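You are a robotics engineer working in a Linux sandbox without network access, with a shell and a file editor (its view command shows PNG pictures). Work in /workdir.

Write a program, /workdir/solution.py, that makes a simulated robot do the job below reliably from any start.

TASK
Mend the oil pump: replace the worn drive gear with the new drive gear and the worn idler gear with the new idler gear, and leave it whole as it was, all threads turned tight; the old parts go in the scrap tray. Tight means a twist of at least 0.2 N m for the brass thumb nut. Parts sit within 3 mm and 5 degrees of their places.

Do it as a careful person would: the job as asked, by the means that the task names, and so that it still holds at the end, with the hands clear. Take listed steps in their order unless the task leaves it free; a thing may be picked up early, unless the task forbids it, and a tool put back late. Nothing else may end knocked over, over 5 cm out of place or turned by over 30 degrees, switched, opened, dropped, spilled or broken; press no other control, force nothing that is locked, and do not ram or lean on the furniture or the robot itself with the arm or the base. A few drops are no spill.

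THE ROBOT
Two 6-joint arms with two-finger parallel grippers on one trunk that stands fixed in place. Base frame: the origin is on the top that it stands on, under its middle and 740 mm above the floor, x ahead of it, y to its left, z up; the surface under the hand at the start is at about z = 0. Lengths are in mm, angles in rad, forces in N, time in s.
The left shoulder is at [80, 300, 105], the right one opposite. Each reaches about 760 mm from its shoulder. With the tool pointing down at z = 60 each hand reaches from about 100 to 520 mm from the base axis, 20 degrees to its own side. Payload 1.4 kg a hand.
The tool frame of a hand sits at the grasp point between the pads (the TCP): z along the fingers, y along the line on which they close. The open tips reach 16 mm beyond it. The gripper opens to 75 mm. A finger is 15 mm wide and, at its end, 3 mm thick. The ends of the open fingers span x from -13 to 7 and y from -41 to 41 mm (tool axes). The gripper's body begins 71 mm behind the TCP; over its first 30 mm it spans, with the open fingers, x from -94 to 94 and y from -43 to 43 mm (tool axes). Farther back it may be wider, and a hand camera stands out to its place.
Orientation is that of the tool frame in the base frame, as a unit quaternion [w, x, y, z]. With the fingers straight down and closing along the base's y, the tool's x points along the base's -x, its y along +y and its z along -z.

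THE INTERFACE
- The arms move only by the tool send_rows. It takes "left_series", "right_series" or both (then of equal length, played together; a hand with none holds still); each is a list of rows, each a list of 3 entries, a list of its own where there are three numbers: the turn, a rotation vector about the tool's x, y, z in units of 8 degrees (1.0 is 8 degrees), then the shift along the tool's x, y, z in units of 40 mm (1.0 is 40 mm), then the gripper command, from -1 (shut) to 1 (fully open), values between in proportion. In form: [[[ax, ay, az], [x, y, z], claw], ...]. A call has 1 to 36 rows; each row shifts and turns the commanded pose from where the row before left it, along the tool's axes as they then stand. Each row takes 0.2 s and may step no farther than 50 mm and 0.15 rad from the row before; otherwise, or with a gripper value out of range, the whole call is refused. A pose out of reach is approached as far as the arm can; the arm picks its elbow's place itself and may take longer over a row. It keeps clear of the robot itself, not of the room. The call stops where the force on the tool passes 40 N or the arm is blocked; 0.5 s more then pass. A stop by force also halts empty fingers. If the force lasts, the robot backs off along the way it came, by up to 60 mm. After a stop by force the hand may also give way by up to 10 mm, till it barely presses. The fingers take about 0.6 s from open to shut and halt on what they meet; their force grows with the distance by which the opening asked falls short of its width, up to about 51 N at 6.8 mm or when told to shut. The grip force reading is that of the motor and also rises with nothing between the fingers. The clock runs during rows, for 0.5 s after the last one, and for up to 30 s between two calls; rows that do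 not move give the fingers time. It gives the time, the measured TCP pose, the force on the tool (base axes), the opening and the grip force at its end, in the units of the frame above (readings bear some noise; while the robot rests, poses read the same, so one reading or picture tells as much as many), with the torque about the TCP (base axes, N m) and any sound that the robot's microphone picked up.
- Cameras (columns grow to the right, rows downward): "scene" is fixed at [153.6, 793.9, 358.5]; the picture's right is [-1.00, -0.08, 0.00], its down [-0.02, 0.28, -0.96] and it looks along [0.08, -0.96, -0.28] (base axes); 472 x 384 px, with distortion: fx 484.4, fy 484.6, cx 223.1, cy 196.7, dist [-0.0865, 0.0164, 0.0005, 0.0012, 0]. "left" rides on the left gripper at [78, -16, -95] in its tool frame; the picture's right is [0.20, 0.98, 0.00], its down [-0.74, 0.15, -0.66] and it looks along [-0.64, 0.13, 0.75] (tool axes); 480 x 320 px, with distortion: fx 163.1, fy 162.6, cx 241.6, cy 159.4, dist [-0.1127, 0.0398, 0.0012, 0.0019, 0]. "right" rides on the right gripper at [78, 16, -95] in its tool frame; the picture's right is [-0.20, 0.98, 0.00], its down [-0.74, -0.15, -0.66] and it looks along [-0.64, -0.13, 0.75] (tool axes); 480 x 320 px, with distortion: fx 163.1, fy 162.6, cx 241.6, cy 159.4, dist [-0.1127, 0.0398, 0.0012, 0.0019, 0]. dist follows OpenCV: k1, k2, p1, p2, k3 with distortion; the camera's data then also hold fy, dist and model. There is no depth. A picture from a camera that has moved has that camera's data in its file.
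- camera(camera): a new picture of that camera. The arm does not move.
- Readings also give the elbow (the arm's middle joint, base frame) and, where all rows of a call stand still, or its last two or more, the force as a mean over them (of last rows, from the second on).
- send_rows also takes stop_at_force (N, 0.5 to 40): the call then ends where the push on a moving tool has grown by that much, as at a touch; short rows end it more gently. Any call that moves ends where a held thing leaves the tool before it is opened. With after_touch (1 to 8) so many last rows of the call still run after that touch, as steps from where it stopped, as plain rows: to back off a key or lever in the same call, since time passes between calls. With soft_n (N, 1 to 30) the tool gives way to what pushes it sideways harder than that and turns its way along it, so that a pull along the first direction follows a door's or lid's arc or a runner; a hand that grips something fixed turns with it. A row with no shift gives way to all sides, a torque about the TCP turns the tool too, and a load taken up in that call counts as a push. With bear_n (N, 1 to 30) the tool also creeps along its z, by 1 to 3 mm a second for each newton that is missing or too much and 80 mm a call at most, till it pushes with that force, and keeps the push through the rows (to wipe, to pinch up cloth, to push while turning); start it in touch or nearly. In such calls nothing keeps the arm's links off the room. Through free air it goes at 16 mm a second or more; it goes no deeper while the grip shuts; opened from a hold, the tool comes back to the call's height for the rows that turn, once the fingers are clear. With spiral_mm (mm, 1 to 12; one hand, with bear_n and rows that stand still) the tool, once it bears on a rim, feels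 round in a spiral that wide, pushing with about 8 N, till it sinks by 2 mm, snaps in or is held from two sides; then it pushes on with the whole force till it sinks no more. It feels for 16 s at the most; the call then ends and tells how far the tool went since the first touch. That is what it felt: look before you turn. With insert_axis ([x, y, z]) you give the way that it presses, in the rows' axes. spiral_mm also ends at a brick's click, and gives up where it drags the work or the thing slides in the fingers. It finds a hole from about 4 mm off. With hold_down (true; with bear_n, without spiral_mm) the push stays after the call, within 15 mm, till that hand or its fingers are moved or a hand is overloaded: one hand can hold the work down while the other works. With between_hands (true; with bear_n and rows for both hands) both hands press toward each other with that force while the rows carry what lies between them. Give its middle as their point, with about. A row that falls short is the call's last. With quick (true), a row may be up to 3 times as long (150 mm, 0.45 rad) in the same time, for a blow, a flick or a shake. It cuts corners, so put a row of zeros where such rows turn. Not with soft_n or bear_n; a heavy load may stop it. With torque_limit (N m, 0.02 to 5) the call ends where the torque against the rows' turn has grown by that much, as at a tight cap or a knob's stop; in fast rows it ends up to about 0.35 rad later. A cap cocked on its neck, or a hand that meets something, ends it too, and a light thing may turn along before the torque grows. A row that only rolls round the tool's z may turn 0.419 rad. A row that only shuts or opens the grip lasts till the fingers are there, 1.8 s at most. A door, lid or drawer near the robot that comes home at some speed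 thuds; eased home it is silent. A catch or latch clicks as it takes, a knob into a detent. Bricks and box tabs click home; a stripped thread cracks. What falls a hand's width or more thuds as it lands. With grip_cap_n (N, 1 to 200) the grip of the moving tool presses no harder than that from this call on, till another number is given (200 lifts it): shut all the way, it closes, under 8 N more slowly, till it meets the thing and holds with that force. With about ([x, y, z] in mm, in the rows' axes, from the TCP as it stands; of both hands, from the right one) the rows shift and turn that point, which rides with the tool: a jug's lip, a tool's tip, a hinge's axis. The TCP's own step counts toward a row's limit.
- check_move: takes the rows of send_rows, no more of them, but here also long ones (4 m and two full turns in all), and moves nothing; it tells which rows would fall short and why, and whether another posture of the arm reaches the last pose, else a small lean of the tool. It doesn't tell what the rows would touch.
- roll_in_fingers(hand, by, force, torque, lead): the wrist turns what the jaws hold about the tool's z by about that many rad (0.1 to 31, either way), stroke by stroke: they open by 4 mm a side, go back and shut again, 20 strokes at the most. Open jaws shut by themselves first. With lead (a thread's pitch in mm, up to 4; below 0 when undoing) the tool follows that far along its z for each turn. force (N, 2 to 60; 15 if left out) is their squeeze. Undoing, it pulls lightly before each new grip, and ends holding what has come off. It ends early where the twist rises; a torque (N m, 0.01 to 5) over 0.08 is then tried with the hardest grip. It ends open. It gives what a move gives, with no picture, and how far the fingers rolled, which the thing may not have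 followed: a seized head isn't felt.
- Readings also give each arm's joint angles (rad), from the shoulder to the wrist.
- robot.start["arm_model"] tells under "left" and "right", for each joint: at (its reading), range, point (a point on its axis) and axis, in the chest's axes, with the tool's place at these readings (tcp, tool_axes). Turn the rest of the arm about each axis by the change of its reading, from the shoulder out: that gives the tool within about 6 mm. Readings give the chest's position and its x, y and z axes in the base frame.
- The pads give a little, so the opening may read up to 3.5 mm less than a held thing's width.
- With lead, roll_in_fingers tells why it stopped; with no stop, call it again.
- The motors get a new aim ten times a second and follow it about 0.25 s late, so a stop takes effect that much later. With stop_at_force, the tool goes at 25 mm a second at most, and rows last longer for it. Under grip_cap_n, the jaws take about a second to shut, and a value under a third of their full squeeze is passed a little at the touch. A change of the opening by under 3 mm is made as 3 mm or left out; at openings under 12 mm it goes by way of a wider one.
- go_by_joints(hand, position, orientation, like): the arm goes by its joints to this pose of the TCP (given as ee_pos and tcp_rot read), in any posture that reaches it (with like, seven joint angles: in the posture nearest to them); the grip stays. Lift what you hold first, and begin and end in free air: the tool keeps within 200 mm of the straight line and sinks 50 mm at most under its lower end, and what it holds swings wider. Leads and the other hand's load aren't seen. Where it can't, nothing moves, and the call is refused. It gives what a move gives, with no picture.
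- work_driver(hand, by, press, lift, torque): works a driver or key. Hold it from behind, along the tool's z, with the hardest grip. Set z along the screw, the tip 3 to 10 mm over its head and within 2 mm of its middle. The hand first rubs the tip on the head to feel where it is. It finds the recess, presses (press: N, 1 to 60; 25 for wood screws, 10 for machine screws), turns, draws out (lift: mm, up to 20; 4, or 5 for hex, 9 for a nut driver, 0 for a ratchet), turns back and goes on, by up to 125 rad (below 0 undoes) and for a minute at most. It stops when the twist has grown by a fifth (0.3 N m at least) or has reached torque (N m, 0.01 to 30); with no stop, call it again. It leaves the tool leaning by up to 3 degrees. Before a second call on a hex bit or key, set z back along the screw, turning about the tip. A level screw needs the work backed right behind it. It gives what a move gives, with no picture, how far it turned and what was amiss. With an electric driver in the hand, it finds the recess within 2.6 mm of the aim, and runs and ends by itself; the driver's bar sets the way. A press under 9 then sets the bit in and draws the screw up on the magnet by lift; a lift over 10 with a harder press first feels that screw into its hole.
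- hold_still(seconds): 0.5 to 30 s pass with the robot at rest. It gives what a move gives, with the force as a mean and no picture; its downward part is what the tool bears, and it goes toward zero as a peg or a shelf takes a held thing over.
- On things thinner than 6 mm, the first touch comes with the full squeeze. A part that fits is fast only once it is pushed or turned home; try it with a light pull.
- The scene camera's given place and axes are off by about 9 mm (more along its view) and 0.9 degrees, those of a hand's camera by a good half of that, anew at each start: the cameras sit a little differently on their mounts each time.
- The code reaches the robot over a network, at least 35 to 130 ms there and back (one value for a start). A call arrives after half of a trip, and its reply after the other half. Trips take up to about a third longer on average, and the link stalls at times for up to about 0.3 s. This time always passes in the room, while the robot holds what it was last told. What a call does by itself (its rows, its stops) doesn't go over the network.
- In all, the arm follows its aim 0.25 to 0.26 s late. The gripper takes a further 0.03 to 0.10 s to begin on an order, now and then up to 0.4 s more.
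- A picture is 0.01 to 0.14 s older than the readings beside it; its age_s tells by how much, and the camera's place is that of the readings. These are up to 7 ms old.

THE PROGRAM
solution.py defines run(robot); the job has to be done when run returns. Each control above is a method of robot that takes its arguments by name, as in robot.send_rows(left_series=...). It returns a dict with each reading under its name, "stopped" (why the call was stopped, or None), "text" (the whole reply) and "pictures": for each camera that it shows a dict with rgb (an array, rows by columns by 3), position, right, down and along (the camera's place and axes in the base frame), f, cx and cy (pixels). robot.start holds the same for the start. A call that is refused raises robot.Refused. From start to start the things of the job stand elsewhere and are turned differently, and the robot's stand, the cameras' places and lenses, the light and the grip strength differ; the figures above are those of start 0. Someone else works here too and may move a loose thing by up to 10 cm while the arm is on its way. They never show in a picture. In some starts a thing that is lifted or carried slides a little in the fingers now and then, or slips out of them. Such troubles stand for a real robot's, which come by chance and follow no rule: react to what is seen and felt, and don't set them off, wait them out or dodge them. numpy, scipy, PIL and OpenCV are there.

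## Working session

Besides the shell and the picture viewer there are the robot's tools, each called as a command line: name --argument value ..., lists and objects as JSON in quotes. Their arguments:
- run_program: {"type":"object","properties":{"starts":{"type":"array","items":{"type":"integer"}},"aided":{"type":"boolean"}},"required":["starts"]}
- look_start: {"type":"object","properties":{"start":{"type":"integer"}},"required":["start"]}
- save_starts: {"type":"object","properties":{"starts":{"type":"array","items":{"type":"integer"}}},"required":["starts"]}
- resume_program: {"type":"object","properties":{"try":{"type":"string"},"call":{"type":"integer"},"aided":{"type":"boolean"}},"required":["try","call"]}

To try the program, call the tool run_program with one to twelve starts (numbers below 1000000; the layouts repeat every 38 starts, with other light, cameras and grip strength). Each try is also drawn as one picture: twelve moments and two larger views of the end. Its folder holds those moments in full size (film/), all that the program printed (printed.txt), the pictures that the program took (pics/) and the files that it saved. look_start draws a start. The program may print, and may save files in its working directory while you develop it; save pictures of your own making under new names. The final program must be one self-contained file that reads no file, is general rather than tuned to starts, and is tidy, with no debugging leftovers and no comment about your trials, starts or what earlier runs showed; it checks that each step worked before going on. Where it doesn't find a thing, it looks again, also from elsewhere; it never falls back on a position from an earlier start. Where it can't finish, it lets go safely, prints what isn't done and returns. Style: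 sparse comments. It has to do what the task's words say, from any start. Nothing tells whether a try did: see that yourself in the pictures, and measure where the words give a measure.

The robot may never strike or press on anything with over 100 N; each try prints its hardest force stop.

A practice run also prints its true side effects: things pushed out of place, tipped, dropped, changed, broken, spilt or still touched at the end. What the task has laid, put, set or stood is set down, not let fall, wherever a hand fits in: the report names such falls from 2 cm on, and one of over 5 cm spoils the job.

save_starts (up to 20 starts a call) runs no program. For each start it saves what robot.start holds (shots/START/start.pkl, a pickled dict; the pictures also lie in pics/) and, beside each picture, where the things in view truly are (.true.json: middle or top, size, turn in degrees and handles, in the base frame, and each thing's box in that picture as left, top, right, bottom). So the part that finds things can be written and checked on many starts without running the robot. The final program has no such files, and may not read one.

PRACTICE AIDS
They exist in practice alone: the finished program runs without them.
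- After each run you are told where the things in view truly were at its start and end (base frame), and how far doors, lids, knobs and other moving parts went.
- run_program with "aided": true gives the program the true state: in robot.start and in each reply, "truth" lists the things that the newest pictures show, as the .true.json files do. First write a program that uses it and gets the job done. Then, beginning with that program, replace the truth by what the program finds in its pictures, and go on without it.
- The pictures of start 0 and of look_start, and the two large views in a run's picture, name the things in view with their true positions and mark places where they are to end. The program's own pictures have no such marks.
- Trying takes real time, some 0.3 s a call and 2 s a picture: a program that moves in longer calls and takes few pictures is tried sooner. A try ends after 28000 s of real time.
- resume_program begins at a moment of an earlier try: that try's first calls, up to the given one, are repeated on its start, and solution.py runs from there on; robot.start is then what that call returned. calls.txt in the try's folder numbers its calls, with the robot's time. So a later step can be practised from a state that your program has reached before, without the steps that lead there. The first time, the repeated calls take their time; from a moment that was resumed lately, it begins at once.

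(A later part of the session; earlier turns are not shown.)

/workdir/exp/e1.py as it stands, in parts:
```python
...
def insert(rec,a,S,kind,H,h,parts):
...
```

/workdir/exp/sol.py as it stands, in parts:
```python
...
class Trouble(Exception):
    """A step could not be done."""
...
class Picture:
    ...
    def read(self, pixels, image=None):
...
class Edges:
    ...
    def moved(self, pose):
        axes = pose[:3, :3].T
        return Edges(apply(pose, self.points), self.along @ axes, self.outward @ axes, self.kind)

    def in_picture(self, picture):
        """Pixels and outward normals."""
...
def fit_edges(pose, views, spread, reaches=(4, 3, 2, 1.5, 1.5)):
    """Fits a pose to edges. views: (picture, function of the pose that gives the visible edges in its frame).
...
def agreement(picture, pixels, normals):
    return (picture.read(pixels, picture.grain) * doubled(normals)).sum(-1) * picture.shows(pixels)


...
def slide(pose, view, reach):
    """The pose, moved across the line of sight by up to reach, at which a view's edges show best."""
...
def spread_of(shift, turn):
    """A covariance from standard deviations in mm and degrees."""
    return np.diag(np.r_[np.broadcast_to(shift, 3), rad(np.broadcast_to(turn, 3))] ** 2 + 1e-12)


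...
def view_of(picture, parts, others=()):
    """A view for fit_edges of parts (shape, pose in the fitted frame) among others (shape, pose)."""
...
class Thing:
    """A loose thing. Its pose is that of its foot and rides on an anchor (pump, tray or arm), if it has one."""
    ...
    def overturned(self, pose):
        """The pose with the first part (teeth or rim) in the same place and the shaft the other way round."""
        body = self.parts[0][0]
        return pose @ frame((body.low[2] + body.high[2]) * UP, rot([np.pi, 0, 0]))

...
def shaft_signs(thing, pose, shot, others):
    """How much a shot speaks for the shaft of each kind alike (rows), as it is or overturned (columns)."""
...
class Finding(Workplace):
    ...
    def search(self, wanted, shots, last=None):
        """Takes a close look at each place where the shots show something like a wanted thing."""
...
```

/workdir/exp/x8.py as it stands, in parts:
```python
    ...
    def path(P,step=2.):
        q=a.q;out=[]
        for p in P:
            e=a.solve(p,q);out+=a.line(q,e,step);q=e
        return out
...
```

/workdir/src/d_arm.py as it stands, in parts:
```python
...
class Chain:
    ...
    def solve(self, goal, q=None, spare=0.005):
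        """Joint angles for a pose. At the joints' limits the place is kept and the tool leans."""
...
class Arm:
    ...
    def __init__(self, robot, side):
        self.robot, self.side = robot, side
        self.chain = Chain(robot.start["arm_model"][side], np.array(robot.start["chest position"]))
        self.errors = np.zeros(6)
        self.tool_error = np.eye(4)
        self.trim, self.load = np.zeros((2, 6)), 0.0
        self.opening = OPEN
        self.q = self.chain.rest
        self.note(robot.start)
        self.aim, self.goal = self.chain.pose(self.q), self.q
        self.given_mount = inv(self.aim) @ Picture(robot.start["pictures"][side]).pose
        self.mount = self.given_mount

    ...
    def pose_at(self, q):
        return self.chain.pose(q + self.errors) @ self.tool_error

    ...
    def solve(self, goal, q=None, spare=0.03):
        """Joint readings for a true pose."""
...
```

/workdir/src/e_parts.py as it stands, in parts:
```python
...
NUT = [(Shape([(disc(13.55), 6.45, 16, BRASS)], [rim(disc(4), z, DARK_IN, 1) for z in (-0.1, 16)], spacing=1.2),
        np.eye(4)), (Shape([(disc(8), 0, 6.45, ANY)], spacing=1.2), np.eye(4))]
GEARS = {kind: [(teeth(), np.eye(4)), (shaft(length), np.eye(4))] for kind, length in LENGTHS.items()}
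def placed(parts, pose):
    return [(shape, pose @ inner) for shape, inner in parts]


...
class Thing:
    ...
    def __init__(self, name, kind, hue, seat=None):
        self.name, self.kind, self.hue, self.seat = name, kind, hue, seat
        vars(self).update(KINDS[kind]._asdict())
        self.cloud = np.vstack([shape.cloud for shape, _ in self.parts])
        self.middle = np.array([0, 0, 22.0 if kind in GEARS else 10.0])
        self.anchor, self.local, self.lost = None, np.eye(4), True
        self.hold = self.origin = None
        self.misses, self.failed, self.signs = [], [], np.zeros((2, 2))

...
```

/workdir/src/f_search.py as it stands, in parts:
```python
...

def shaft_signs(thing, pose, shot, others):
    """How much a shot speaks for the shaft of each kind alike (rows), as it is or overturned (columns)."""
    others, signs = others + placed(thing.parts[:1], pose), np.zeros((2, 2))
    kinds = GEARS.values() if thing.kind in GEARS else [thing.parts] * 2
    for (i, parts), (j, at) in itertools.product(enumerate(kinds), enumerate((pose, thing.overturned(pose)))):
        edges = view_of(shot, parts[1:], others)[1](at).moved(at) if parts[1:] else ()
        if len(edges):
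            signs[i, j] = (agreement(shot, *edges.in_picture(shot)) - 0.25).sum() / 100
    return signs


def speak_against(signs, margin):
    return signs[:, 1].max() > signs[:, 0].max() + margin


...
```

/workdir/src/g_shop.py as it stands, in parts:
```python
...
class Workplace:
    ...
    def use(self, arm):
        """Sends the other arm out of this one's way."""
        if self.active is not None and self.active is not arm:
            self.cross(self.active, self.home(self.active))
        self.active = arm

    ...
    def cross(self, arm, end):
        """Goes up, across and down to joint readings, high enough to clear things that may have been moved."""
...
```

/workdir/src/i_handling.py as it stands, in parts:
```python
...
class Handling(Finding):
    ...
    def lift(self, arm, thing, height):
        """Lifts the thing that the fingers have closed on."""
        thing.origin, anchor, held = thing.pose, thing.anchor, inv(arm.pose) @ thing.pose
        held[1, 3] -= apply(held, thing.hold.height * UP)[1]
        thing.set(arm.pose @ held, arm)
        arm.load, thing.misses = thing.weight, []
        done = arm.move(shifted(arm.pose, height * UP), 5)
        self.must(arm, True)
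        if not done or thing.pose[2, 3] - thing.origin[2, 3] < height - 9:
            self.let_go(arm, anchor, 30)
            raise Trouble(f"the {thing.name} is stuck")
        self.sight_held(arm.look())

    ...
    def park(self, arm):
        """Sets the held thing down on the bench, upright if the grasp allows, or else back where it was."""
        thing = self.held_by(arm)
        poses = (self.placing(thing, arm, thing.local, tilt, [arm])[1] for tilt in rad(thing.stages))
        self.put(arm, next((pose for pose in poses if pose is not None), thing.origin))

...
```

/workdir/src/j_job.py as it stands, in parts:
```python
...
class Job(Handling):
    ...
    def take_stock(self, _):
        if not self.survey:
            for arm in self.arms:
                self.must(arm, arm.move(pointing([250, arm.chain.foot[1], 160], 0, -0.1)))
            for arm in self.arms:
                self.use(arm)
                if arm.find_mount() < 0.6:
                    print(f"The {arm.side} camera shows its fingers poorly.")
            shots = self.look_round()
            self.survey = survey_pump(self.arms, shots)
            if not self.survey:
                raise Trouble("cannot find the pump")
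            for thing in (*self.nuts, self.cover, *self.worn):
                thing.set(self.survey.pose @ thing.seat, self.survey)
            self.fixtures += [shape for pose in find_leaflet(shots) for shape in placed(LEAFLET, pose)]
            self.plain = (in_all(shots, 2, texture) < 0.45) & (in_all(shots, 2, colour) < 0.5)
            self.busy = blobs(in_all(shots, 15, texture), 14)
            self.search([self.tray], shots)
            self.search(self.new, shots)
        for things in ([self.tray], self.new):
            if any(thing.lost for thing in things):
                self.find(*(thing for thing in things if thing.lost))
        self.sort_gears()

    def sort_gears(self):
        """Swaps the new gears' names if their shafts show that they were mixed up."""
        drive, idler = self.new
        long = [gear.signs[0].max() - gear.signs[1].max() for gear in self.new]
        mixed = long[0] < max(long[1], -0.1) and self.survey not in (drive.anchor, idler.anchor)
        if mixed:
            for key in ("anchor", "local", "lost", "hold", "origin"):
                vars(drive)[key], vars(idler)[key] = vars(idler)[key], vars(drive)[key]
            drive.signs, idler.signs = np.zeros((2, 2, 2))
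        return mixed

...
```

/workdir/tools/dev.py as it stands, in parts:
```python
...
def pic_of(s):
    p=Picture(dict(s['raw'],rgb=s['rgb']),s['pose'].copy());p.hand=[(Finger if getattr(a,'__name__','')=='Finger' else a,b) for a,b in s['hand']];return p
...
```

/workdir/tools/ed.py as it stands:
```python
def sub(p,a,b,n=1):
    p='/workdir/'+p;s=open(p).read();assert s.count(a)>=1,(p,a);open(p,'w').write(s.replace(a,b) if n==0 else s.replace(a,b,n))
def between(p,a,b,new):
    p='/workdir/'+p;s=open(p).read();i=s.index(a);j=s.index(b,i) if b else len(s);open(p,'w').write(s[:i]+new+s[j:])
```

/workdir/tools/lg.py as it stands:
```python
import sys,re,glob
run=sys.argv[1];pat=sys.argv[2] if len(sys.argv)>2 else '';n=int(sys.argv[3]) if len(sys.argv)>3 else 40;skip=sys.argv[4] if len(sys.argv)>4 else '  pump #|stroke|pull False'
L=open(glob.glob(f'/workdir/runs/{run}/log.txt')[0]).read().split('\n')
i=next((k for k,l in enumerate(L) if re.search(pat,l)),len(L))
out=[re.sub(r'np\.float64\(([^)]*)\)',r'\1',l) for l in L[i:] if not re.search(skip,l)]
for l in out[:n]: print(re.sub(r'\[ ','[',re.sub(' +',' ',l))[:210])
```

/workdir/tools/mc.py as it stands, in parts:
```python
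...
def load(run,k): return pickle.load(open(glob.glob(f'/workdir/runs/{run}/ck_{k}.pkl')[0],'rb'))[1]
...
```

```bash
cd /workdir && grep -l " t1[67][0-9]\| t180" runs/03*/log.txt; grep -h "nut.* t1[67][0-9]\|nut.* t180" runs/03*/log.txt | cut -c1-200 | head -20; cat > /tmp/t5.py <<'EOF'
exec(open('/workdir/tools/dev.py').read())
items=pickle.load(open('/tmp/nuts.pkl','rb'))
t=Thing('n','nut',yellow)
def whole(p,at,base):
    e=view_of(p,NUT)[1](at).moved(at)
    return (agreement(p,*e.in_picture(p))-base).sum()/100 if len(e) else 0
rows=[]
for run,i,kind,tilt,s,pose in items:
    p=pic_of(s)
    if not len(view_of(p,NUT)[1](pose)): continue
    pose=fit_edges(slide(pose,view_of(p,NUT),5),[view_of(p,NUT)],spread_of(2,1)).pose
    a=shaft_signs(t,pose,p,[])[0]
    rows.append((tilt,kind=='held',a[0]-a[1],*[whole(p,pose,b)-whole(p,t.overturned(pose),b) for b in (0.25,0.4,0.5)]))
rows=np.array(rows)
for held in (0,1):
    r=rows[(rows[:,0]<90)&(rows[:,1]==held)][:,2:];print('upright held',held,len(r));print(np.percentile(r,[0,2,10,50,90],axis=0))
print(rows[rows[:,0]>90])
EOF
python3 /tmp/t5.py
```

```text
runs/033_start4/log.txt
runs/035_start12/log.txt
runs/037_start11/log.txt
runs/038_start18/log.txt
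runs/038_start21/log.txt
runs/038_start9/log.txt
[803 1879]  search_pump #238 thumb nut lost 0.18 T[282.0, -84.0] z8.0 y148.0 t180
[873 2022]   sight #264 thumb nut 0.35 [283.6 -78.6   7.7   0.   -0.   -0. ] d [0. 0. 0.] T[282.0, -84.0] z8.0 y148.0 t180
[881 2036]  search_pump #266 thumb nut lost 0.00 T[282.0, -84.0] z8.0 y148.0 t180
[960 2191]  search_pump #295 thumb nut lost 0.18 T[282.0, -84.0] z8.0 y148.0 t180
[1039 2345]  search_pump #324 thumb nut lost 0.17 T[282.0, -84.0] z8.0 y148.0 t180
[1132 2530]  search_pump #357 thumb nut lost 0.19 T[282.0, -84.0] z8.0 y148.0 t180
[1156 2581]   sight #365 thumb nut 0.27 [282.9 -79.    9.1   0.   -0.    0. ] d [0. 0. 0.] T[282.0, -84.0] z8.0 y148.0 t180
[115 254]  search_pump #30 thumb nut lost 0.42 T[198.0, -46.0] z8.0 y37.0 t180
[148 331]  FOUND [('thumb nut', array([200., -44.,  13.]), 179, 'NoneType', 'T[198.0, -46.0] z8.0 y37.0 t180')]
[151 366]   sight #41 thumb nut 0.00 [ 200.3  -43.5   23.5    0.5   -1.3 -140.2] d [0. 0. 0.] T[198.0, -46.0] z8.0 y37.0 t180
[268 630]  FOUND [('thumb nut', array([202., -43.,  16.]), 0, 'NoneType', 'T[198.0, -46.0] z8.0 y37.0 t180')]
[271 646]   sight #82 thumb nut 0.00 [202.3 -43.6   6.3   0.1   0.4   0. ] d [0. 0. 0.] T[198.0, -46.0] z8.0 y37.0 t180
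[322 757]  FOUND [('thumb nut', array([200., -43.,  13.]), 0, 'NoneType', 'T[198.0, -46.0] z8.0 y37.0 t180')]
[325 792]   sight #99 thumb nut 0.00 [199.6 -43.3   3.4   0.2  -0.2  -0. ] d [0. 0. 0.] T[198.0, -46.0] z8.0 y37.0 t180
[423 1006]  FOUND [('thumb nut', array([199., -43.,  14.]), 0, 'NoneType', 'T[198.0, -46.0] z8.0 y37.0 t180')]
[426 1026]   sight #134 thumb nut 0.00 [199.4 -42.7   3.6   0.4  -0.    0. ] d [0. 0. 0.] T[198.0, -46.0] z8.0 y37.0 t180
[462 1107]  FOUND [('thumb nut', array([201., -44.,  14.]), 178, 'NoneType', 'T[198.0, -46.0] z8.0 y37.0 t180')]
[466 1149]   sight #145 thumb nut 0.00 [201.3 -44.   24.   -0.1  -2.  174.3] d [0. 0. 0.] T[198.0, -46.0] z8.0 y37.0 t180
[454 1078]  FOUND [('thumb nut', array([ 162., -121.,    9.]), 179, 'NoneType', 'T[158.0, -125.0] z0.0 y-4.0 t180')]
[806 1688]   sight #220 thumb nut 0.78 [ 161.6 -118.9   17.9   -0.9   -0.5 -126.4] d [-0.2  2.1 -1.2] T[158.0, -125.0] z0.0 y-4.0 t180
upright held 0 163
[[-0.11 -0.19 -0.1  -0.06]
 [-0.1  -0.03  0.01  0.06]
 [-0.07  0.11  0.18  0.22]
 [-0.01  0.22  0.29  0.34]
 [ 0.18  0.35  0.4   0.44]]
upright held 1 137
[[-0.1   0.02  0.08  0.11]
 [-0.07  0.04  0.1   0.14]
 [-0.05  0.07  0.14  0.18]
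 [-0.01  0.18  0.25  0.3 ]
 [ 0.03  0.27  0.34  0.38]]
[[180.     0.     0.16   0.23   0.22   0.21]
 [180.     0.     0.15   0.27   0.25   0.24]
 [180.     0.     0.21   0.27   0.27   0.27]
 [180.     1.     0.25   0.32   0.32   0.31]]
```

```bash
cd /workdir && python3 - <<'EOF'
import sys;sys.path.insert(0,'tools')
from ed import *
between('src/f_search.py','def shaft_signs','def speak_against','''def shaft_signs(thing, pose, shot, others):
    """How much a shot speaks for each kind alike (rows), as it is or overturned (columns)."""
    kinds, chance, signs = [NUT, NUT] if thing.kind == "nut" else [], 0.45, np.zeros((2, 2))
    if thing.kind in GEARS:
        kinds, chance, others = [parts[1:] for parts in GEARS.values()], 0.25, others + placed(thing.parts[:1], pose)
    for (i, parts), (j, at) in itertools.product(enumerate(kinds), enumerate((pose, thing.overturned(pose)))):
        edges = view_of(shot, parts, others)[1](at).moved(at)
        if len(edges):
            signs[i, j] = (agreement(shot, *edges.in_picture(shot)) - chance).sum() / 100
    return signs


''')
sub('src/i_handling.py','''        thing.origin, anchor, held = thing.pose, thing.anchor, inv(arm.pose) @ thing.pose''','''        arm.origin, anchor, held = arm.pose, thing.anchor, inv(arm.pose) @ thing.pose''')
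sub('src/i_handling.py','''thing.pose[2, 3] - thing.origin[2, 3] < height - 9''','''arm.pose[2, 3] - arm.origin[2, 3] < height - 9''')
sub('src/i_handling.py','''if pose is not None), thing.origin))''','''if pose is not None), arm.origin @ thing.local))''')
sub('src/e_parts.py','self.hold = self.origin = None','self.hold = None')
sub('src/j_job.py','("anchor", "local", "lost", "hold", "origin")','("anchor", "local", "lost", "hold")')
sub('src/d_arm.py','''        self.aim, self.goal = self.chain.pose(self.q), self.q
''','''        self.aim = self.origin = self.chain.pose(self.q)
        self.goal = self.q
''')
sub('src/g_shop.py','''        self.use(arm)
        self.cross(arm, arm.solve(goal))
''','''        end = arm.solve(goal)
        if norm(gap(arm.pose_at(end), goal) / np.repeat([25, 0.6], 3)) > 1:
            raise Trouble(f"out of the {arm.side} arm's reach")
        self.use(arm)
        self.cross(arm, end)
''')
EOF
grep -n origin src/*.py; python3 tools/lg.py 039_start28 "STEP take the cover" 40 "stroke" | cut -c1-230
```

```text
src/a_geometry.py:83:    """The pose shifted by step[:3] and turned about its own origin by step[3:], both in outer axes."""
src/d_arm.py:103:        self.aim = self.origin = self.chain.pose(self.q)
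src/i_handling.py:83:        arm.origin, anchor, held = arm.pose, thing.anchor, inv(arm.pose) @ thing.pose
src/i_handling.py:89:        if not done or arm.pose[2, 3] - arm.origin[2, 3] < height - 9:
src/i_handling.py:167:        self.put(arm, next((pose for pose in poses if pose is not None), arm.origin @ thing.local))
[196 416] STEP take the cover off
[196 416] choose cover ('right', 0.0, 0.0, 54.0, 0, 0) 0.6s
[199 421] pump #37 0.81 [0. -0.7 -1.8 -0.5 -0. 0.1]
[202 423] pump #38 0.79 [0.1 -0.1 -0.2 -0.1 -0.1 0. ]
[204 425] pump #39 0.77 [-0.2 0.1 0.3 0. -0. 0.1]
[205 427] closed cover 53.3 [0. -0.3 0.4]
[207 430] STOP right [131. -100.6 124.4 0. 0.3 86.8] [-0.3 0.1 0. ] [0.01, 0.04, -0.01] right joints allow a turn about the tool's z of: [2.618, -1.745] | stopped in row 10 (right hand): the held thing left the
[208 431] PRINT Trying to take the cover off: the cover slipped out
[217 452] pump #41 0.62 [-1. -0.2 0. -0. 0.2 0.1]
[217 452] pump #41 0.51 [1. 0.3 0.8 0.2 -0.2 -0.2]
[217 452] search_pump #41 cover [-0. -0. 69.7 -0.1 -0.2 -0.1] 0.59 T[120.0, -100.0] z69.0 y-90.0 t0
[217 452] FOUND [('cover', array([131., -101., 80.]), 0, 'Survey', 'T[120.0, -100.0] z69.0 y-90.0 t0')]
[217 452] choose cover ('right', 0.0, 0.0, 54.0, 0, 0) 0.6s
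[220 457] pump #42 0.81 [0.4 -0.2 -0.8 -0.2 -0. -0. ]
[223 459] pump #43 0.76 [0.1 -0.3 0. -0.1 -0. -0.1]
[225 461] pump #44 0.81 [0.2 -0. 0.3 0.1 -0.1 -0. ]
[226 463] closed cover 53.3 [-0.6 -0.1 -0.1]
[228 466] STOP right [131.6 -102.4 123.6 0.1 0.3 53.5] [0.7 1.2 0. ] [0.06, -0.02, 0.01] right joints allow a turn about the tool's z of: [2.618, -1.745] | stopped in row 10 (right hand): the held thing left th
[229 467] PRINT Trying to take the cover off: the cover slipped out
[238 488] pump #46 0.61 [-1.5 -0.1 -0.2 -0.1 0.3 0.3]
[238 488] pump #46 0.52 [0.7 0.1 0.8 0.2 -0.2 -0.1]
[238 488] search_pump #46 cover [-0.1 0.2 69.7 -0.1 -0.2 0.2] 0.59 T[120.0, -100.0] z69.0 y-90.0 t0
[238 488] FOUND [('cover', array([131., -100., 80.]), 0, 'Survey', 'T[120.0, -100.0] z69.0 y-90.0 t0')]
[238 488] choose cover ('right', 0.0, 0.0, 54.0, 0, 0) 0.5s
[241 492] pump #47 0.78 [0.9 -0.1 -0.6 -0.1 -0. -0.2]
[244 495] pump #48 0.77 [-0.3 -0.5 -0.1 -0.2 0. 0.1]
[246 497] pump #49 0.76 [0.1 -0.3 0.4 0. -0. 0. ]
[247 498] closed cover 53.3 [0.5 -0.1 0.3]
[249 501] held #50 0.67 [0.2 -0.1 19.3] d [0.7 -0.1 0.5 -0. 0. 0. ] at [131.7 -99. 102.9 0. -0.2 1. ] w 53.3 T[120.0, -98.0] z102.0 y-90.0 t0
[249 501] put right (array([196. , -572. , 0. , 0. , 0. , -127.8]), 0)
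[251 507] held #51 0.72 [0.1 -0.1 19.3] d [-0.1 0.1 0. -0. -0.1 -0. ] at [189.7 -575. 34.7 0.7 0.1 -128. ] w 53.3 T[172.0, -575.0] z33.0 y141.0 t1
[253 511] let go [197.6 -575.1 0.7 0. 0.7 -127.7] [0.8 -0.8 11.7]
[257 515] sight #52 cover 0.72 [195.2 -576.4 0.5 0.4 0.8 -127.8] d [-1.8 -1.1 -0.6] T[180.0, -575.0] z0.0 y141.0 t0
[257 515] STEP scrap the worn drive gear
[257 515] choose worn drive gear ('right', 1.57, 0.0, 11.0, 0, 0) 0.6s
[260 524] pump #53 0.93 [-1.4 0.4 -0.6 -0.1 0.2 0. ]
[263 526] pump #54 0.94 [1. 0.1 -0. 0. -0.2 -0.1]
[265 528] pump #55 0.90 [0.6 0.2 -0.1 0. -0.1 -0. ]
[266 529] closed worn drive gear 10.9 [0.5 0. -0.4]
[268 532] held #56 0.19 0.21 0.23 0.16 [-0.3 0. 52.3] d [0. 0. 0. 0. 0. 0.] at [131.3 -82.2 75.3 0.2 0. 0.9] w 10.9 T[121.0, -82.0] z75.0 y-91.0 t0
```

```bash
cd /workdir && python3 tools/lg.py 039_start28 "STEP screw" 120 "stroke|pump #" | cut -c1-200 | grep -B4 -A2 "not where" | head -60; echo; python3 tools/lg.py 039_start11 "STEP fit the new drive" 60 "stroke|pump #" | cut -c1-200
```

```text
[393 726] choose thumb nut ('left', 4.71, 0.8, 27.0, 0, 0) 3.6s
[398 751] sight #91 thumb nut 0.61 [247.8 -191.3 19.7 0.3 0.2 84.3] d [-0.1 -0.9 3.1] T[236.0, -191.0] z0.0 y-160.0 t0
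[401 754] sight #92 thumb nut 0.57 [246.9 -191.4 19.6 0.3 0.2 90. ] d [-0.9 -0.1 -0. ] T[236.0, -191.0] z0.0 y-160.0 t0
[405 758] sight #93 thumb nut 0.41 [246.9 -191.4 19.6 0.3 0.2 90. ] d [0. 0. 0.] T[236.0, -191.0] z0.0 y-160.0 t0
[405 758] PRINT Trying to screw a thumb nut tight: the thumb nut is not where it was
[434 830] judge #100 thumb nut [244. -192. 0.] 2 0.2s spare 0.45 [0.94 0.94 0.97] [245. -192. 6.] tilt 3 [0.05 -0. 0.05 -0. ]
[434 830] FOUND [('thumb nut', array([245., -192., 6.]), 3, 'NoneType', 'T[236.0, -191.0] z0.0 y-160.0 t0')]
--
[489 960] choose thumb nut ('right', 0.79, 0.8, 27.0, 0, 0) 3.2s
[492 977] sight #110 thumb nut 0.50 [281.3 -126.2 19.1 -0. -0.1 -101.9] d [1.2 1.8 -0.1] T[271.0, -130.0] z0.0 y-2.0 t0
[495 979] sight #111 thumb nut 0.55 [281.2 -126.8 19.4 -0.1 -0.1 -148.4] d [-0. -0.7 0.3] T[271.0, -130.0] z0.0 y-2.0 t0
[497 982] sight #112 thumb nut 0.44 [281.2 -126.8 19.4 -0.1 -0.1 -148.4] d [0. 0. 0.] T[271.0, -130.0] z0.0 y-2.0 t0
[497 982] PRINT Trying to screw a thumb nut tight: the thumb nut is not where it was
[520 1027] judge #119 thumb nut [280. -128. 0.] 2 0.2s spare 0.09 [0.58 0.59 0.6 ] [279. -127. 7.] tilt 177 [0.19 0.03 0.19 0.03]
[520 1027] FOUND [('thumb nut', array([279., -127., 7.]), 177, 'NoneType', 'T[271.0, -130.0] z0.0 y-2.0 t0')]
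--
[520 1027] choose thumb nut ('right', 1.57, 0.8, 27.0, 0, 0) 3.5s
[523 1045] sight #120 thumb nut 0.56 [278.4 -127.1 16.7 -2.1 -1.9 -95.1] d [-1.3 -0.7 0.2] T[271.0, -130.0] z0.0 y-2.0 t0
[526 1048] sight #121 thumb nut 0.52 [278.9 -126.3 15.4 -2.1 -1.9 -95.4] d [0.5 0.8 -1.3] T[271.0, -130.0] z0.0 y-2.0 t0
[528 1050] sight #122 thumb nut 0.39 [278.9 -126.3 15.4 -2.1 -1.9 -95.4] d [0. 0. 0.] T[271.0, -130.0] z0.0 y-2.0 t0
[528 1050] PRINT Trying to screw a thumb nut tight: the thumb nut is not where it was
[551 1096] judge #129 thumb nut [280. -128. 0.] 2 0.2s spare 0.10 [0.56 0.62 0.62] [279. -127. 6.] tilt 177 [0.2 0.03 0.2 0.03]
[551 1096] FOUND [('thumb nut', array([279., -127., 6.]), 177, 'NoneType', 'T[271.0, -130.0] z0.0 y-2.0 t0')]
--
[551 1096] choose thumb nut None 2.2s
[551 1096] choose thumb nut None 2.2s
[551 1096] choose thumb nut ('left', 5.11, 0.8, 27.0, 0, 0) 3.0s
[555 1122] sight #130 thumb nut 0.41 [279.5 -126.5 16.1 -2.1 -2.1 -89.1] d [0. 0. 0.] T[271.0, -130.0] z0.0 y-2.0 t0
[555 1122] PRINT Trying to screw a thumb nut tight: the thumb nut is not where it was
[579 1174] judge #137 thumb nut [280. -128. 0.] 2 0.2s spare 0.39 [0.94 0.95 0.95] [279. -127. 4.] tilt 3 [0.06 0.12 0.06 0.12]
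[579 1174] FOUND [('thumb nut', array([279., -127., 4.]), 3, 'NoneType', 'T[271.0, -130.0] z0.0 y-2.0 t0')]

[264 556] STEP fit the new drive gear
[264 556] choose new drive gear None 6.9s
[264 556] choose new drive gear None 7.2s
[264 556] choose new drive gear None 7.8s
[264 556] PRINT Trying to fit the new drive gear: cannot reach the new drive gear
[306 670] judge #86 new drive gear [576. -224. 0.] 1 0.4s spare -0.20 [0.14 0.13 0.06] [602. -226. 27.] tilt 4 [-0.12 -0.31 -0.09 0.01]
[306 670] judge #86 new drive gear [576. -224. 0.] 12 12.0s spare -0.12 [0.49 0.44 0.28] [594. -219. 25.] tilt 55 [0.04 -0.74 0.04 -0.24]
[315 696] judge #89 new drive gear [576. -228. 0.] 1 0.4s spare -0.11 [0.15 0.14 0.05] [603. -227. 24.] tilt 3 [0.03 -0.21 -0.03 0.02]
[315 696] judge #89 new drive gear [576. -228. 0.] 12 10.6s spare 0.07 [0.36 0.35 0.44] [600. -226. 18.] tilt 48 [-0.06 -0.7 -0.06 -0.27]
[324 722] judge #92 new drive gear [556. -172. 0.] 1 0.4s spare -0.28 [-0.07 0.03 -0. ] [571. -163. 29.] tilt 2 [-0.16 -0.44 -0.19 -0.15]
[324 722] judge #92 new drive gear [556. -172. 0.] 12 10.3s spare 0.04 [0.29 0.51 0.37] [579. -156. 23.] tilt 76 [0.12 0. -0.06 0. ]
[333 748] judge #95 new drive gear [540. -124. 0.] 1 0.5s spare -0.23 [-0.07 0.1 -0.04] [565. -104. 22.] tilt 2 [-0.01 -0.08 0. 0. ]
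[333 748] judge #95 new drive gear [540. -124. 0.] 12 10.9s spare 0.02 [0.4 0.54 0.6 ] [571. -119. 24.] tilt 57 [0.15 -0.8 0.15 -0.29]
[342 772] judge #98 new drive gear [528. -88. 0.] 1 0.6s spare -0.31 [-0.03 0. 0.02] [529. -88. 33.] tilt 3 [-0.31 -0.57 -0.21 -0.33]
[342 772] judge #98 new drive gear [528. -88. 0.] 12 10.4s spare 0.01 [0.43 0.32 0.2 ] [553. -107. 24.] tilt 53 [0.09 -0.81 0.09 -0.22]
[342 772] FOUND [('new drive gear', array([600., -226., 18.]), 48, 'NoneType', 'T[411.0, 233.0] z0.0 y-154.0 t0')]
[342 772] choose new drive gear None 6.7s
[342 772] choose new drive gear None 6.1s
[342 772] choose new drive gear None 7.0s
[342 772] PRINT Trying to fit the new drive gear: cannot reach the new drive gear
[384 896] judge #114 new drive gear [576. -224. 0.] 1 0.4s spare -0.18 [0.18 0.13 0.09] [603. -227. 26.] tilt 4 [-0.11 -0.31 -0.04 0.02]
[384 896] judge #114 new drive gear [576. -224. 0.] 12 11.3s spare 0.03 [0.35 0.55 0.46] [601. -225. 20.] tilt 48 [0.03 -0.77 0.03 -0.26]
[393 922] judge #117 new drive gear [556. -164. 0.] 1 0.4s spare -0.18 [0.08 0.09 0.03] [571. -158. 29.] tilt 4 [-0.05 -0.38 -0.18 -0.16]
[393 922] judge #117 new drive gear [556. -164. 0.] 12 10.6s spare 0.08 [0.5 0.52 0.33] [580. -153. 22.] tilt 76 [0.16 0. -0.04 0. ]
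[393 922] FOUND [('new drive gear', array([580., -153., 22.]), 76, 'NoneType', 'T[411.0, 233.0] z0.0 y-154.0 t0')]
[393 922] choose new drive gear None 4.9s
[393 922] choose new drive gear None 6.2s
[393 922] choose new drive gear None 5.7s
[393 922] PRINT Trying to fit the new drive gear: cannot reach the new drive gear
[413 979] judge #123 new drive gear [556. -164. 0.] 1 0.5s spare -0.27 [-0.03 0.06 -0.02] [571. -158. 27.] tilt 1 [-0.07 -0.39 -0.08 -0.04]
[413 979] judge #123 new drive gear [556. -164. 0.] 12 11.7s spare -0.10 [0.45 0.36 0.28] [571. -148. 31.] tilt 86 [0.07 -0.06 0.02 -0.06]
[422 1005] judge #126 new drive gear [540. -120. 0.] 1 0.6s spare -0.18 [0.15 0. 0. ] [567. -110. 22.] tilt 4 [-0.02 -0.03 0. 0. ]
[422 1005] judge #126 new drive gear [540. -120. 0.] 12 11.2s spare -0.07 [0.55 0.41 0.36] [566. -113. 28.] tilt 54 [0.1 -0.88 0.1 -0.33]
[431 1029] judge #129 new drive gear [512. -36. 0.] 1 0.4s spare -0.22 [-0.05 -0.03 0.04] [499. -8. 29.] tilt 1 [-0.18 -0.38 -0.17 -0.19]
[431 1029] judge #129 new drive gear [512. -36. 0.] 12 10.5s spare 0.07 [0.22 0.44 0.48] [536. -14. 19.] tilt 91 [0. 0. 0. 0.]
[440 1053] judge #132 new drive gear [512. -36. 0.] 1 0.4s spare -0.32 [-0.06 0. 0.02] [519. -51. 21.] tilt 1 [-0.61 -0.42 -0.29 -0.32]
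[440 1053] judge #132 new drive gear [512. -36. 0.] 12 10.6s spare 0.05 [0.46 0.32 0.3 ] [532. -13. 23.] tilt 91 [0. 0. 0. 0.]
[450 1086] judge #135 new drive gear [504. -8. 0.] 1 0.4s spare -0.13 [-0.02 0.22 0.03] [530. -30. 27.] tilt 2 [-0.02 -0.13 -0.02 -0.03]
[450 1086] judge #135 new drive gear [504. -8. 0.] 12 8.8s spare -0.04 [0.29 0.24 0.27] [524. -6. 23.] tilt 73 [0.07 -0.14 -0.11 -0.14]
[450 1086] FOUND [('new drive gear', array([536., -14., 19.]), 91, 'NoneType', 'T[411.0, 233.0] z0.0 y-154.0 t0')]
[450 1086] choose new drive gear None 3.3s
[450 1086] choose new drive gear None 5.1s
[450 1086] choose new drive gear None 4.7s
[450 1086] PRINT Trying to fit the new drive gear: cannot reach the new drive gear
[469 1143] judge #140 new drive gear [508. -24. 0.] 1 0.3s spare -0.10 [0.08 0.26 -0. ] [531. -37. 30.] tilt 1 [0.14 -0.23 -0.05 -0.04]
[469 1143] judge #140 new drive gear [508. -24. 0.] 12 8.1s spare -0.06 [0.3 0.17 0.28] [526. -8. 23.] tilt 73 [0.01 -0.06 -0.1 -0.06]
[479 1172] judge #143 new drive gear [512. -36. 0.] 1 0.4s spare -0.34 [-0.02 -0.07 -0. ] [499. -26. 28.] tilt 0 [-0.69 -0.57 -0.35 -0.41]
[479 1172] judge #143 new drive gear [512. -36. 0.] 12 9.1s spare -0.14 [0.06 0.11 0.36] [511. -14. 48.] tilt 131 [-0.1 -0.3 -0.14 -0.23]
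[488 1195] judge #146 new drive gear [532. -100. 0.] 1 0.4s spare -0.16 [0.23 0.03 -0.02] [559. -97. 25.] tilt 3 [-0.03 -0.18 -0.02 0. ]
[488 1195] judge #146 new drive gear [532. -100. 0.] 12 9.0s spare -0.13 [0.43 0.28 0.5 ] [569. -121. 27.] tilt 55 [0.08 -0.9 0.08 -0.4 ]
[498 1227] judge #149 new drive gear [496. 16. 0.] 1 0.4s spare -0.09 [-0.03 0.28 0.11] [529. -10. 34.] tilt 4 [0.07 -0.14 0.04 -0.04]
[498 1227] judge #149 new drive gear [496. 16. 0.] 12 8.8s spare -0.12 [0.14 0.28 0.17] [512. 28. 24.] tilt 68 [-0.26 -0.76 -0.26 -0.38]
[507 1250] judge #152 new drive gear [468. 108. 0.] 1 0.3s spare -0.23 [0. 0. 0.] [494. 134. 26.] tilt 0 [0. 0.02 0. 0. ]
[507 1250] judge #152 new drive gear [468. 108. 0.] 12 8.6s spare 0.01 [0.36 0.25 0.35] [483. 129. 15.] tilt 52 [-0.09 -0.6 -0.09 -0.28]
[507 1250] FOUND [('new drive gear', array([483., 129., 15.]), 52, 'NoneType', 'T[411.0, 233.0] z0.0 y-154.0 t0')]
[507 1250] choose new drive gear None 3.6s
[507 1250] choose new drive gear None 3.7s
[507 1250] choose new drive gear None 3.6s
[507 1250] PRINT Trying to fit the new drive gear: cannot reach the new drive gear
[530 1310] judge #159 new drive gear [408. 236. 0.] 1 0.4s spare 0.21 [0.43 0.39 0.43] [412. 235. 16.] tilt 1 [0.14 -0.2 -0.17 -0.2 ]
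```

```bash
cd /workdir && head -30 runs/039_start11/log.txt | cut -c1-220; sed -n 1,120p src/f_search.py
```

```text
[0 0] STEP find the pump, the tray and the new gears
[55 108]   judge #21 new drive gear [ 572. -216.    0.] 1 0.3s spare -0.11 [0.16 0.09 0.05] [ 602. -219.   27.] tilt 3 [ 0.02 -0.39 -0.05 -0.  ]
[55 108]   judge #21 new idler gear [ 572. -216.    0.] 1 0.3s spare -0.21 [0.06 0.05 0.11] [ 602. -219.   27.] tilt 3 [ 0.02 -0.39 -0.05 -0.  ]
[55 108]   judge #21 new drive gear [ 572. -216.    0.] 12 11.0s spare 0.08 [0.42 0.39 0.36] [ 600. -221.   19.] tilt 49 [-0.03 -0.74 -0.03 -0.3 ]
[55 108]   judge #21 new idler gear [ 572. -216.    0.] 12 11.0s spare 0.08 [0.42 0.39 0.36] [ 600. -221.   19.] tilt 49 [-0.03 -0.74 -0.03 -0.3 ]
[64 138]   pump #24 0.81 [-0.  -1.4 -0.4  0.   0.1 -0.2]
[64 138]   pump #24 0.86 [-0.7 -2.5 -0.1 -0.5  0.   0.1]
[64 138]   pump #24 0.76 [-1.  -0.  -1.7 -0.2  0.3 -0.1]
[64 138]   judge #24 new drive gear [ 372. -124.    8.] 1 0.5s spare -0.19 [0.11 0.15 0.1 ] [ 385. -145.   23.] tilt 179 [-0.09 -0.11  0.02 -0.13]
[64 138]   judge #24 new idler gear [ 372. -124.    8.] 1 0.5s spare -0.07 [0.11 0.16 0.16] [ 385. -145.   23.] tilt 179 [-0.09 -0.11  0.02 -0.13]
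[64 138]   judge #24 new drive gear [ 372. -124.    8.] 12 9.4s spare -0.24 [0.13 0.21 0.18] [ 381. -120.   29.] tilt 79 [-0.33 -0.31 -0.12 -0.27]
[64 138]   judge #24 new idler gear [ 372. -124.    8.] 12 9.4s spare -0.12 [0.07 0.29 0.22] [ 381. -120.   29.] tilt 79 [-0.33 -0.31 -0.12 -0.27]
[74 170]   judge #27 new drive gear [420.  68.   0.] 1 0.3s spare 0.08 [0.32 0.39 0.47] [422.  67.  21.] tilt 1 [-0.16  0.07  0.29  0.06]
[74 170]   judge #27 new idler gear [420.  68.   0.] 1 0.3s spare 0.25 [0.36 0.47 0.55] [422.  67.  21.] tilt 1 [-0.16  0.07  0.29  0.06]
[84 193]   judge #30 new drive gear [ 556. -172.    0.] 1 0.3s spare -0.17 [ 0.05 -0.02  0.1 ] [ 573. -169.   28.] tilt 3 [-0.1  -0.52 -0.28 -0.21]
[84 193]   judge #30 new drive gear [ 556. -172.    0.] 12 7.7s spare -0.06 [0.24 0.19 0.33] [ 575. -161.   26.] tilt 59 [ 0.25 -0.19 -0.28 -0.19]
[93 216]   judge #33 new drive gear [ 540. -124.    0.] 1 0.3s spare -0.39 [ 0.11 -0.02  0.14] [ 576. -123.   28.] tilt 1 [-0.02 -0.13  0.01  0.01]
[93 216]   judge #33 new drive gear [ 540. -124.    0.] 12 8.1s spare -0.01 [0.5  0.4  0.53] [ 570. -116.   18.] tilt 56 [ 0.08 -0.86  0.08 -0.3 ]
[93 216]  sort False [array([-0.03, -0.74, -0.03, -0.3 ]), array([-0.16,  0.07,  0.29,  0.06])]
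[93 216] STEP unscrew a thumb nut
[93 216]   strokes left [0. 0.]
[93 216]   strokes right [-1.1  2.5]
[96 229]   pump #34 0.87 [-0.   0.8  1.1  0.  -0.4  0.1]
[99 232]   pump #35 0.87 [ 0.6 -0.1  0.1 -0.  -0.2 -0. ]
[101 234]   pump #36 0.85 [ 0.4 -0.4 -0.3 -0.  -0.  -0.1]
[102 235]  closed thumb nut 26.9 [-0.5  0.1  0.1]
[103 237]    stroke end -0.06 [-1.9 -2.2 -1.7] grip 52.2 26.9 z 87.6 T[320.0, -88.0] z88.0 y10.0 t0
[105 244]    stroke end -0.05 [-0.5 -1.6  0.7] grip 52.3 26.2 z 88.3 T[320.0, -88.0] z88.0 y-158.0 t0
[107 250]    stroke end -0.05 [-1.6 -2.   0.1] grip 51.8 26.9 z 89.0 T[320.0, -88.0] z89.0 y34.0 t0
[109 257]    stroke end -0.05 [-0.9 -1.1 -0.3] grip 52.1 26.2 z 89.7 T[320.0, -88.0] z90.0 y-131.0 t0


# ---------------------------------------------------------------- finding things on the bench

CELL = 4.0
BENCH = grid(np.arange(-80, 620, CELL), np.arange(-600, 601, CELL), [0])[:, :, 0]


def from_above(shots, z, measure, screens=()):
    """A measure of each shot over the bench's cells at a height; NaN where the shot doesn't show the cell."""
    layers, points = [], BENCH + np.multiply.outer(z, UP)
    for shot in shots:
        pixels = shot.project(points)
        shown = shot.shows(pixels, 5) & (shot.read(pixels, shot.free) > 0.9) & (norm(BENCH - shot.eye, axis=2) < 560)
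        for screen in screens:
            shown[shown] = ~hidden(points[shown], shot.eye, *screen)
        layers.append(np.where(shown, shot.read(pixels, measure(shot).astype(np.float32)), np.nan))
    return np.array(layers)


def apart(place):
    return norm((BENCH - place)[..., :2], axis=2)


def peaks(score, count, distance):
    """The highest cells, some distance apart."""
    score, found = score.copy(), []
    for _ in range(count):
        cell = np.unravel_index(score.argmax(), score.shape)
        found.append(cell)
        score[apart(BENCH[cell]) < distance] = score.min()
    return found


def matches(share, pattern, yaws):
    """Poses at which a pattern (a function of x and y in its own frame) fits a map of the bench, best first."""
    steps, scores = np.arange(-280, 281, CELL), []
    for yaw in yaws:
        kernel = pattern(*np.moveaxis(grid(steps, steps) @ spin(yaw)[:2, :2], 2, 0))
        scores.append(cv2.filter2D(share, -1, kernel / (kernel > 0).sum(), borderType=cv2.BORDER_CONSTANT))
    best, turn = np.max(scores, 0), np.argmax(scores, 0)
    return [upright(BENCH[cell], yaws[turn[cell]]) for cell in peaks(best, 3, 60) if best[cell] > 0.08]


def slabs(shots, z, colour, length, width):
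    """Likely poses of a coloured rectangle."""

    def pattern(x, y):
        outside = np.maximum(np.abs(x) - length / 2, np.abs(y) - width / 2)
        return (outside < 0) - 0.7 * (np.abs(outside - 16) < 12)

    layers = from_above(shots, z, colour)
    return matches(np.nansum(layers, 0) / (np.isfinite(layers).sum(0) + 1), pattern, rad(np.arange(-90, 90, 6)))


def tint(shot, channel, least):
    """Where a shot is that much more yellow (1) or red (2) than its middling colour."""
    values = shot.maps[..., channel]
    return ((values - np.median(values) - least) / 0.15 + 0.5).clip(0, 1)


def yellow(shot):
    return tint(shot, 1, 0.5) * (1 - tint(shot, 2, 0.75))


def red(shot):
    return tint(shot, 2, 0.8)


def rusty(shot):
    return tint(shot, 2, 0.17) * (1 - tint(shot, 1, 0.75)) * (1 - red(shot))


def grey(shot):
    return 1 - colour(shot)


def texture(shot):
    light = shot.maps[..., 0]
    detail = np.abs(cv2.GaussianBlur(light, (0, 0), 0.8) - cv2.GaussianBlur(light, (0, 0), 2.0))
    detail = cv2.GaussianBlur(detail, (0, 0), 3.0)
    return ((detail - np.percentile(detail, 20)) / 0.04).clip(0, 1)


def colour(shot):
    tints = cv2.GaussianBlur(shot.maps[..., 1:], (0, 0), 1.0)
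    return (norm(tints - np.median(tints, (0, 1)), axis=2) / 0.4 - 0.3).clip(0, 1)


def in_all(*sources):
    """The least that any shot shows of a measure at each cell, so that what only hides the cell drops out."""
    return np.fmin.reduce(from_above(*sources))


def footprint(shapes, margin=0.0):
    """The bench's cells under shapes."""
    mask = np.zeros(BENCH.shape[:2], np.uint8)
    for shape, pose in shapes:
        for side, *ends in shape.solids:
            cells = (apply(pose, np.vstack([side.points + z * UP for z in ends])) - BENCH[0, 0])[:, 1::-1] / CELL
            cv2.fillConvexPoly(mask, hull(cells).round().astype(np.int32), 1)
    return room_round(mask > 0) <= margin


def room_round(taken):
    return CELL * cv2.distanceTransform((~taken).astype(np.uint8), cv2.DIST_L2, 5).clip(0, 1000)


def blobs(share, radius):
    steps = np.arange(-30, 31) * CELL
    kernel = norm(grid(steps, steps), axis=2) <= radius
    return cv2.filter2D(np.nan_to_num(share), -1, kernel / kernel.sum())


def find_leaflet(shots):
    """The pose of the middle of the leaflet's front foot, x pointing behind it."""

    def pattern(x, y):
        outside = np.maximum(-x, np.abs(y) - 212)
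        return ((outside < 0) - 2.0 * (outside > 0) * (outside < 36)) * (x < 90)
```

```bash
cd /workdir && cat > /tmp/t6.py <<'EOF'
import re,glob,pickle,numpy as np,sys
sys.path.insert(0,'/workdir/exp')
import sol
rows=[]
for run in sorted(glob.glob('/workdir/runs/03[789]_start*')):
    lines=open(run+'/log.txt').read().split('\n')
    for k,l in enumerate(lines):
        m=re.search(r'judge #(\d+) (.*gear) \[.*?\] (\d+) [\d.]+s spare (-?[\d.]+) \[(.*?)\] \[(.*?)\] tilt (\d+) \[(.*?)\]',l)
        if not m or int(m[3])<3: continue
        at=np.array(m[6].split(),float)
        T=None
        for l2 in lines[k:k+60]:
            f=re.search(r'FOUND.*'+m[2]+r".*T\[(.*?), (.*?)\] z(\S+) y\S+ t(\d+)",l2)
            if f: T=np.array(f.groups(),float);break
        good=T is not None and np.hypot(*(at[:2]-T[:2]))<25
        if float(m[4])>-0.03 or good: rows.append((good,float(m[4]),run[-11:],m[1],m[2],m[5],m[6],m[7],m[8],None if T is None else T[3]))
for r in sorted(rows): print(*r)
EOF
python3 /tmp/t6.py | cut -c1-170
```

```text
False -0.01 /038_start9 30 new drive gear 0.2  0.45 0.24  516. -255.   26. 61  0.34 -0.05 -0.04 -0.05 None
False -0.01 039_start11 33 new drive gear 0.5  0.4  0.53  570. -116.   18. 56  0.08 -0.86  0.08 -0.3  None
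False -0.01 039_start20 27 new drive gear 0.26 0.42 0.21  503. -300.   21. 89  0.05  0.   -0.02 -0.04 0.0
False -0.0 037_start11 30 new drive gear 0.35 0.45 0.52  574. -143.   30. 88 0. 0. 0. 0. 0.0
False 0.01 /037_start7 27 new drive gear 0.42 0.28 0.27  411. -122.   12. 87  0.17  0.01 -0.09 -0.09 None
False 0.01 037_start11 81 new drive gear 0.25 0.3  0.42   57. -507.   21. 89  0.34 -0.63 -0.03 -0.31 0.0
False 0.01 039_start11 152 new drive gear 0.36 0.25 0.35 483. 129.  15. 52 -0.09 -0.6  -0.09 -0.28 0.0
False 0.01 039_start11 98 new drive gear 0.43 0.32 0.2   553. -107.   24. 53  0.09 -0.81  0.09 -0.22 0.0
False 0.02 039_start11 95 new drive gear 0.4  0.54 0.6   571. -119.   24. 57  0.15 -0.8   0.15 -0.29 0.0
False 0.03 039_start11 114 new drive gear 0.35 0.55 0.46  601. -225.   20. 48  0.03 -0.77  0.03 -0.26 0.0
False 0.04 039_start11 92 new drive gear 0.29 0.51 0.37  579. -156.   23. 76  0.12  0.   -0.06  0.   0.0
False 0.05 039_start11 132 new drive gear 0.46 0.32 0.3  532. -13.  23. 91 0. 0. 0. 0. 0.0
False 0.07 039_start11 129 new drive gear 0.22 0.44 0.48 536. -14.  19. 91 0. 0. 0. 0. 0.0
False 0.07 039_start11 89 new drive gear 0.36 0.35 0.44  600. -226.   18. 48 -0.06 -0.7  -0.06 -0.27 0.0
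False 0.08 039_start11 117 new drive gear 0.5  0.52 0.33  580. -153.   22. 76  0.16  0.   -0.04  0.   0.0
False 0.08 039_start11 21 new drive gear 0.42 0.39 0.36  600. -221.   19. 49 -0.03 -0.74 -0.03 -0.3  None
False 0.08 039_start11 21 new idler gear 0.42 0.39 0.36  600. -221.   19. 49 -0.03 -0.74 -0.03 -0.3  None
True -0.0 037_start13 91 new idler gear 0.35 0.4  0.19 184. 356.  15. 71 -0.49 -0.52 -0.07 -0.25 130.0
True 0.01 038_start21 131 worn drive gear 0.24 0.35 0.36 225.  29.  74. 90  0.7  -0.47  0.12 -0.18 0.0
True 0.02 038_start21 245 worn drive gear 0.25 0.36 0.38 226.  29.  75. 89  0.63 -0.57  0.03 -0.2  0.0
True 0.03 038_start21 98 worn drive gear 0.29 0.36 0.37 225.  29.  75. 89  0.64 -0.55  0.01 -0.18 0.0
True 0.04 038_start21 113 worn drive gear 0.34 0.36 0.35 225.  28.  74. 89  0.54 -0.5   0.1  -0.25 0.0
True 0.04 038_start21 146 worn drive gear 0.32 0.39 0.33 225.  29.  74. 89  0.53 -0.46  0.11 -0.23 0.0
True 0.04 038_start21 83 worn drive gear 0.34 0.37 0.35 224.  28.  73. 90  0.52 -0.43  0.02 -0.28 0.0
True 0.06 037_start13 141 new idler gear 0.34 0.37 0.4  215. 193.  15. 88 -0.09 -0.41  0.26 -0.16 90.0
True 0.08 037_start13 119 new idler gear 0.36 0.42 0.4  182. 356.  19. 129 -0.08 -0.55  0.27 -0.12 130.0
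True 0.09 /038_start9 126 new idler gear 0.41 0.45 0.34 348.  69.  17. 91  0.14 -0.3   0.23 -0.09 90.0
True 0.09 037_start14 88 new idler gear 0.34 0.5  0.36 363. -21.  18. 90 -0.35 -0.49  0.13 -0.35 90.0
True 0.16 037_start13 131 new idler gear 0.36 0.51 0.55 200.  64.  19. 130  0.07 -0.43  0.32 -0.21 130.0
True 0.17 /038_start6 118 worn drive gear 0.53 0.51 0.39  439. -170.   15. 89  0.71 -0.69 -0.04 -0.25 90.0
True 0.18 /038_start6 102 worn drive gear 0.52 0.53 0.42  439. -168.   15. 90  0.71 -0.7  -0.04 -0.36 90.0
True 0.18 /038_start6 109 worn drive gear 0.54 0.53 0.41  439. -168.   14. 89  0.81 -0.62 -0.   -0.21 90.0
True 0.18 /038_start9 87 worn drive gear 0.61 0.43 0.43 403.  -5.  18. 90  0.9  -0.33  0.02 -0.12 90.0
True 0.21 /038_start6 95 worn drive gear 0.54 0.55 0.46  437. -170.   16. 90  0.85 -0.66  0.11 -0.24 90.0
True 0.21 038_start18 221 worn drive gear 0.69 0.32 0.56 505.  62.  15. 89  0.63 -0.08 -0.11 -0.08 90.0
True 0.22 038_start18 214 worn drive gear 0.64 0.33 0.61 501.  61.  18. 92  0.68 -0.12 -0.13 -0.12 90.0
True 0.22 038_start18 235 worn drive gear 0.6  0.38 0.61 504.  61.  16. 90  0.72 -0.09 -0.13 -0.09 90.0
True 0.22 038_start18 242 worn drive gear 0.64 0.35 0.61 505.  62.  15. 89  0.65 -0.09 -0.16 -0.09 90.0
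True 0.23 038_start18 207 worn drive gear 0.69 0.36 0.57 506.  61.  15. 89  0.59 -0.07 -0.11 -0.07 90.0
True 0.24 038_start18 228 worn drive gear 0.68 0.37 0.62 501.  61.  18. 89  0.64 -0.1  -0.12 -0.1  90.0
```

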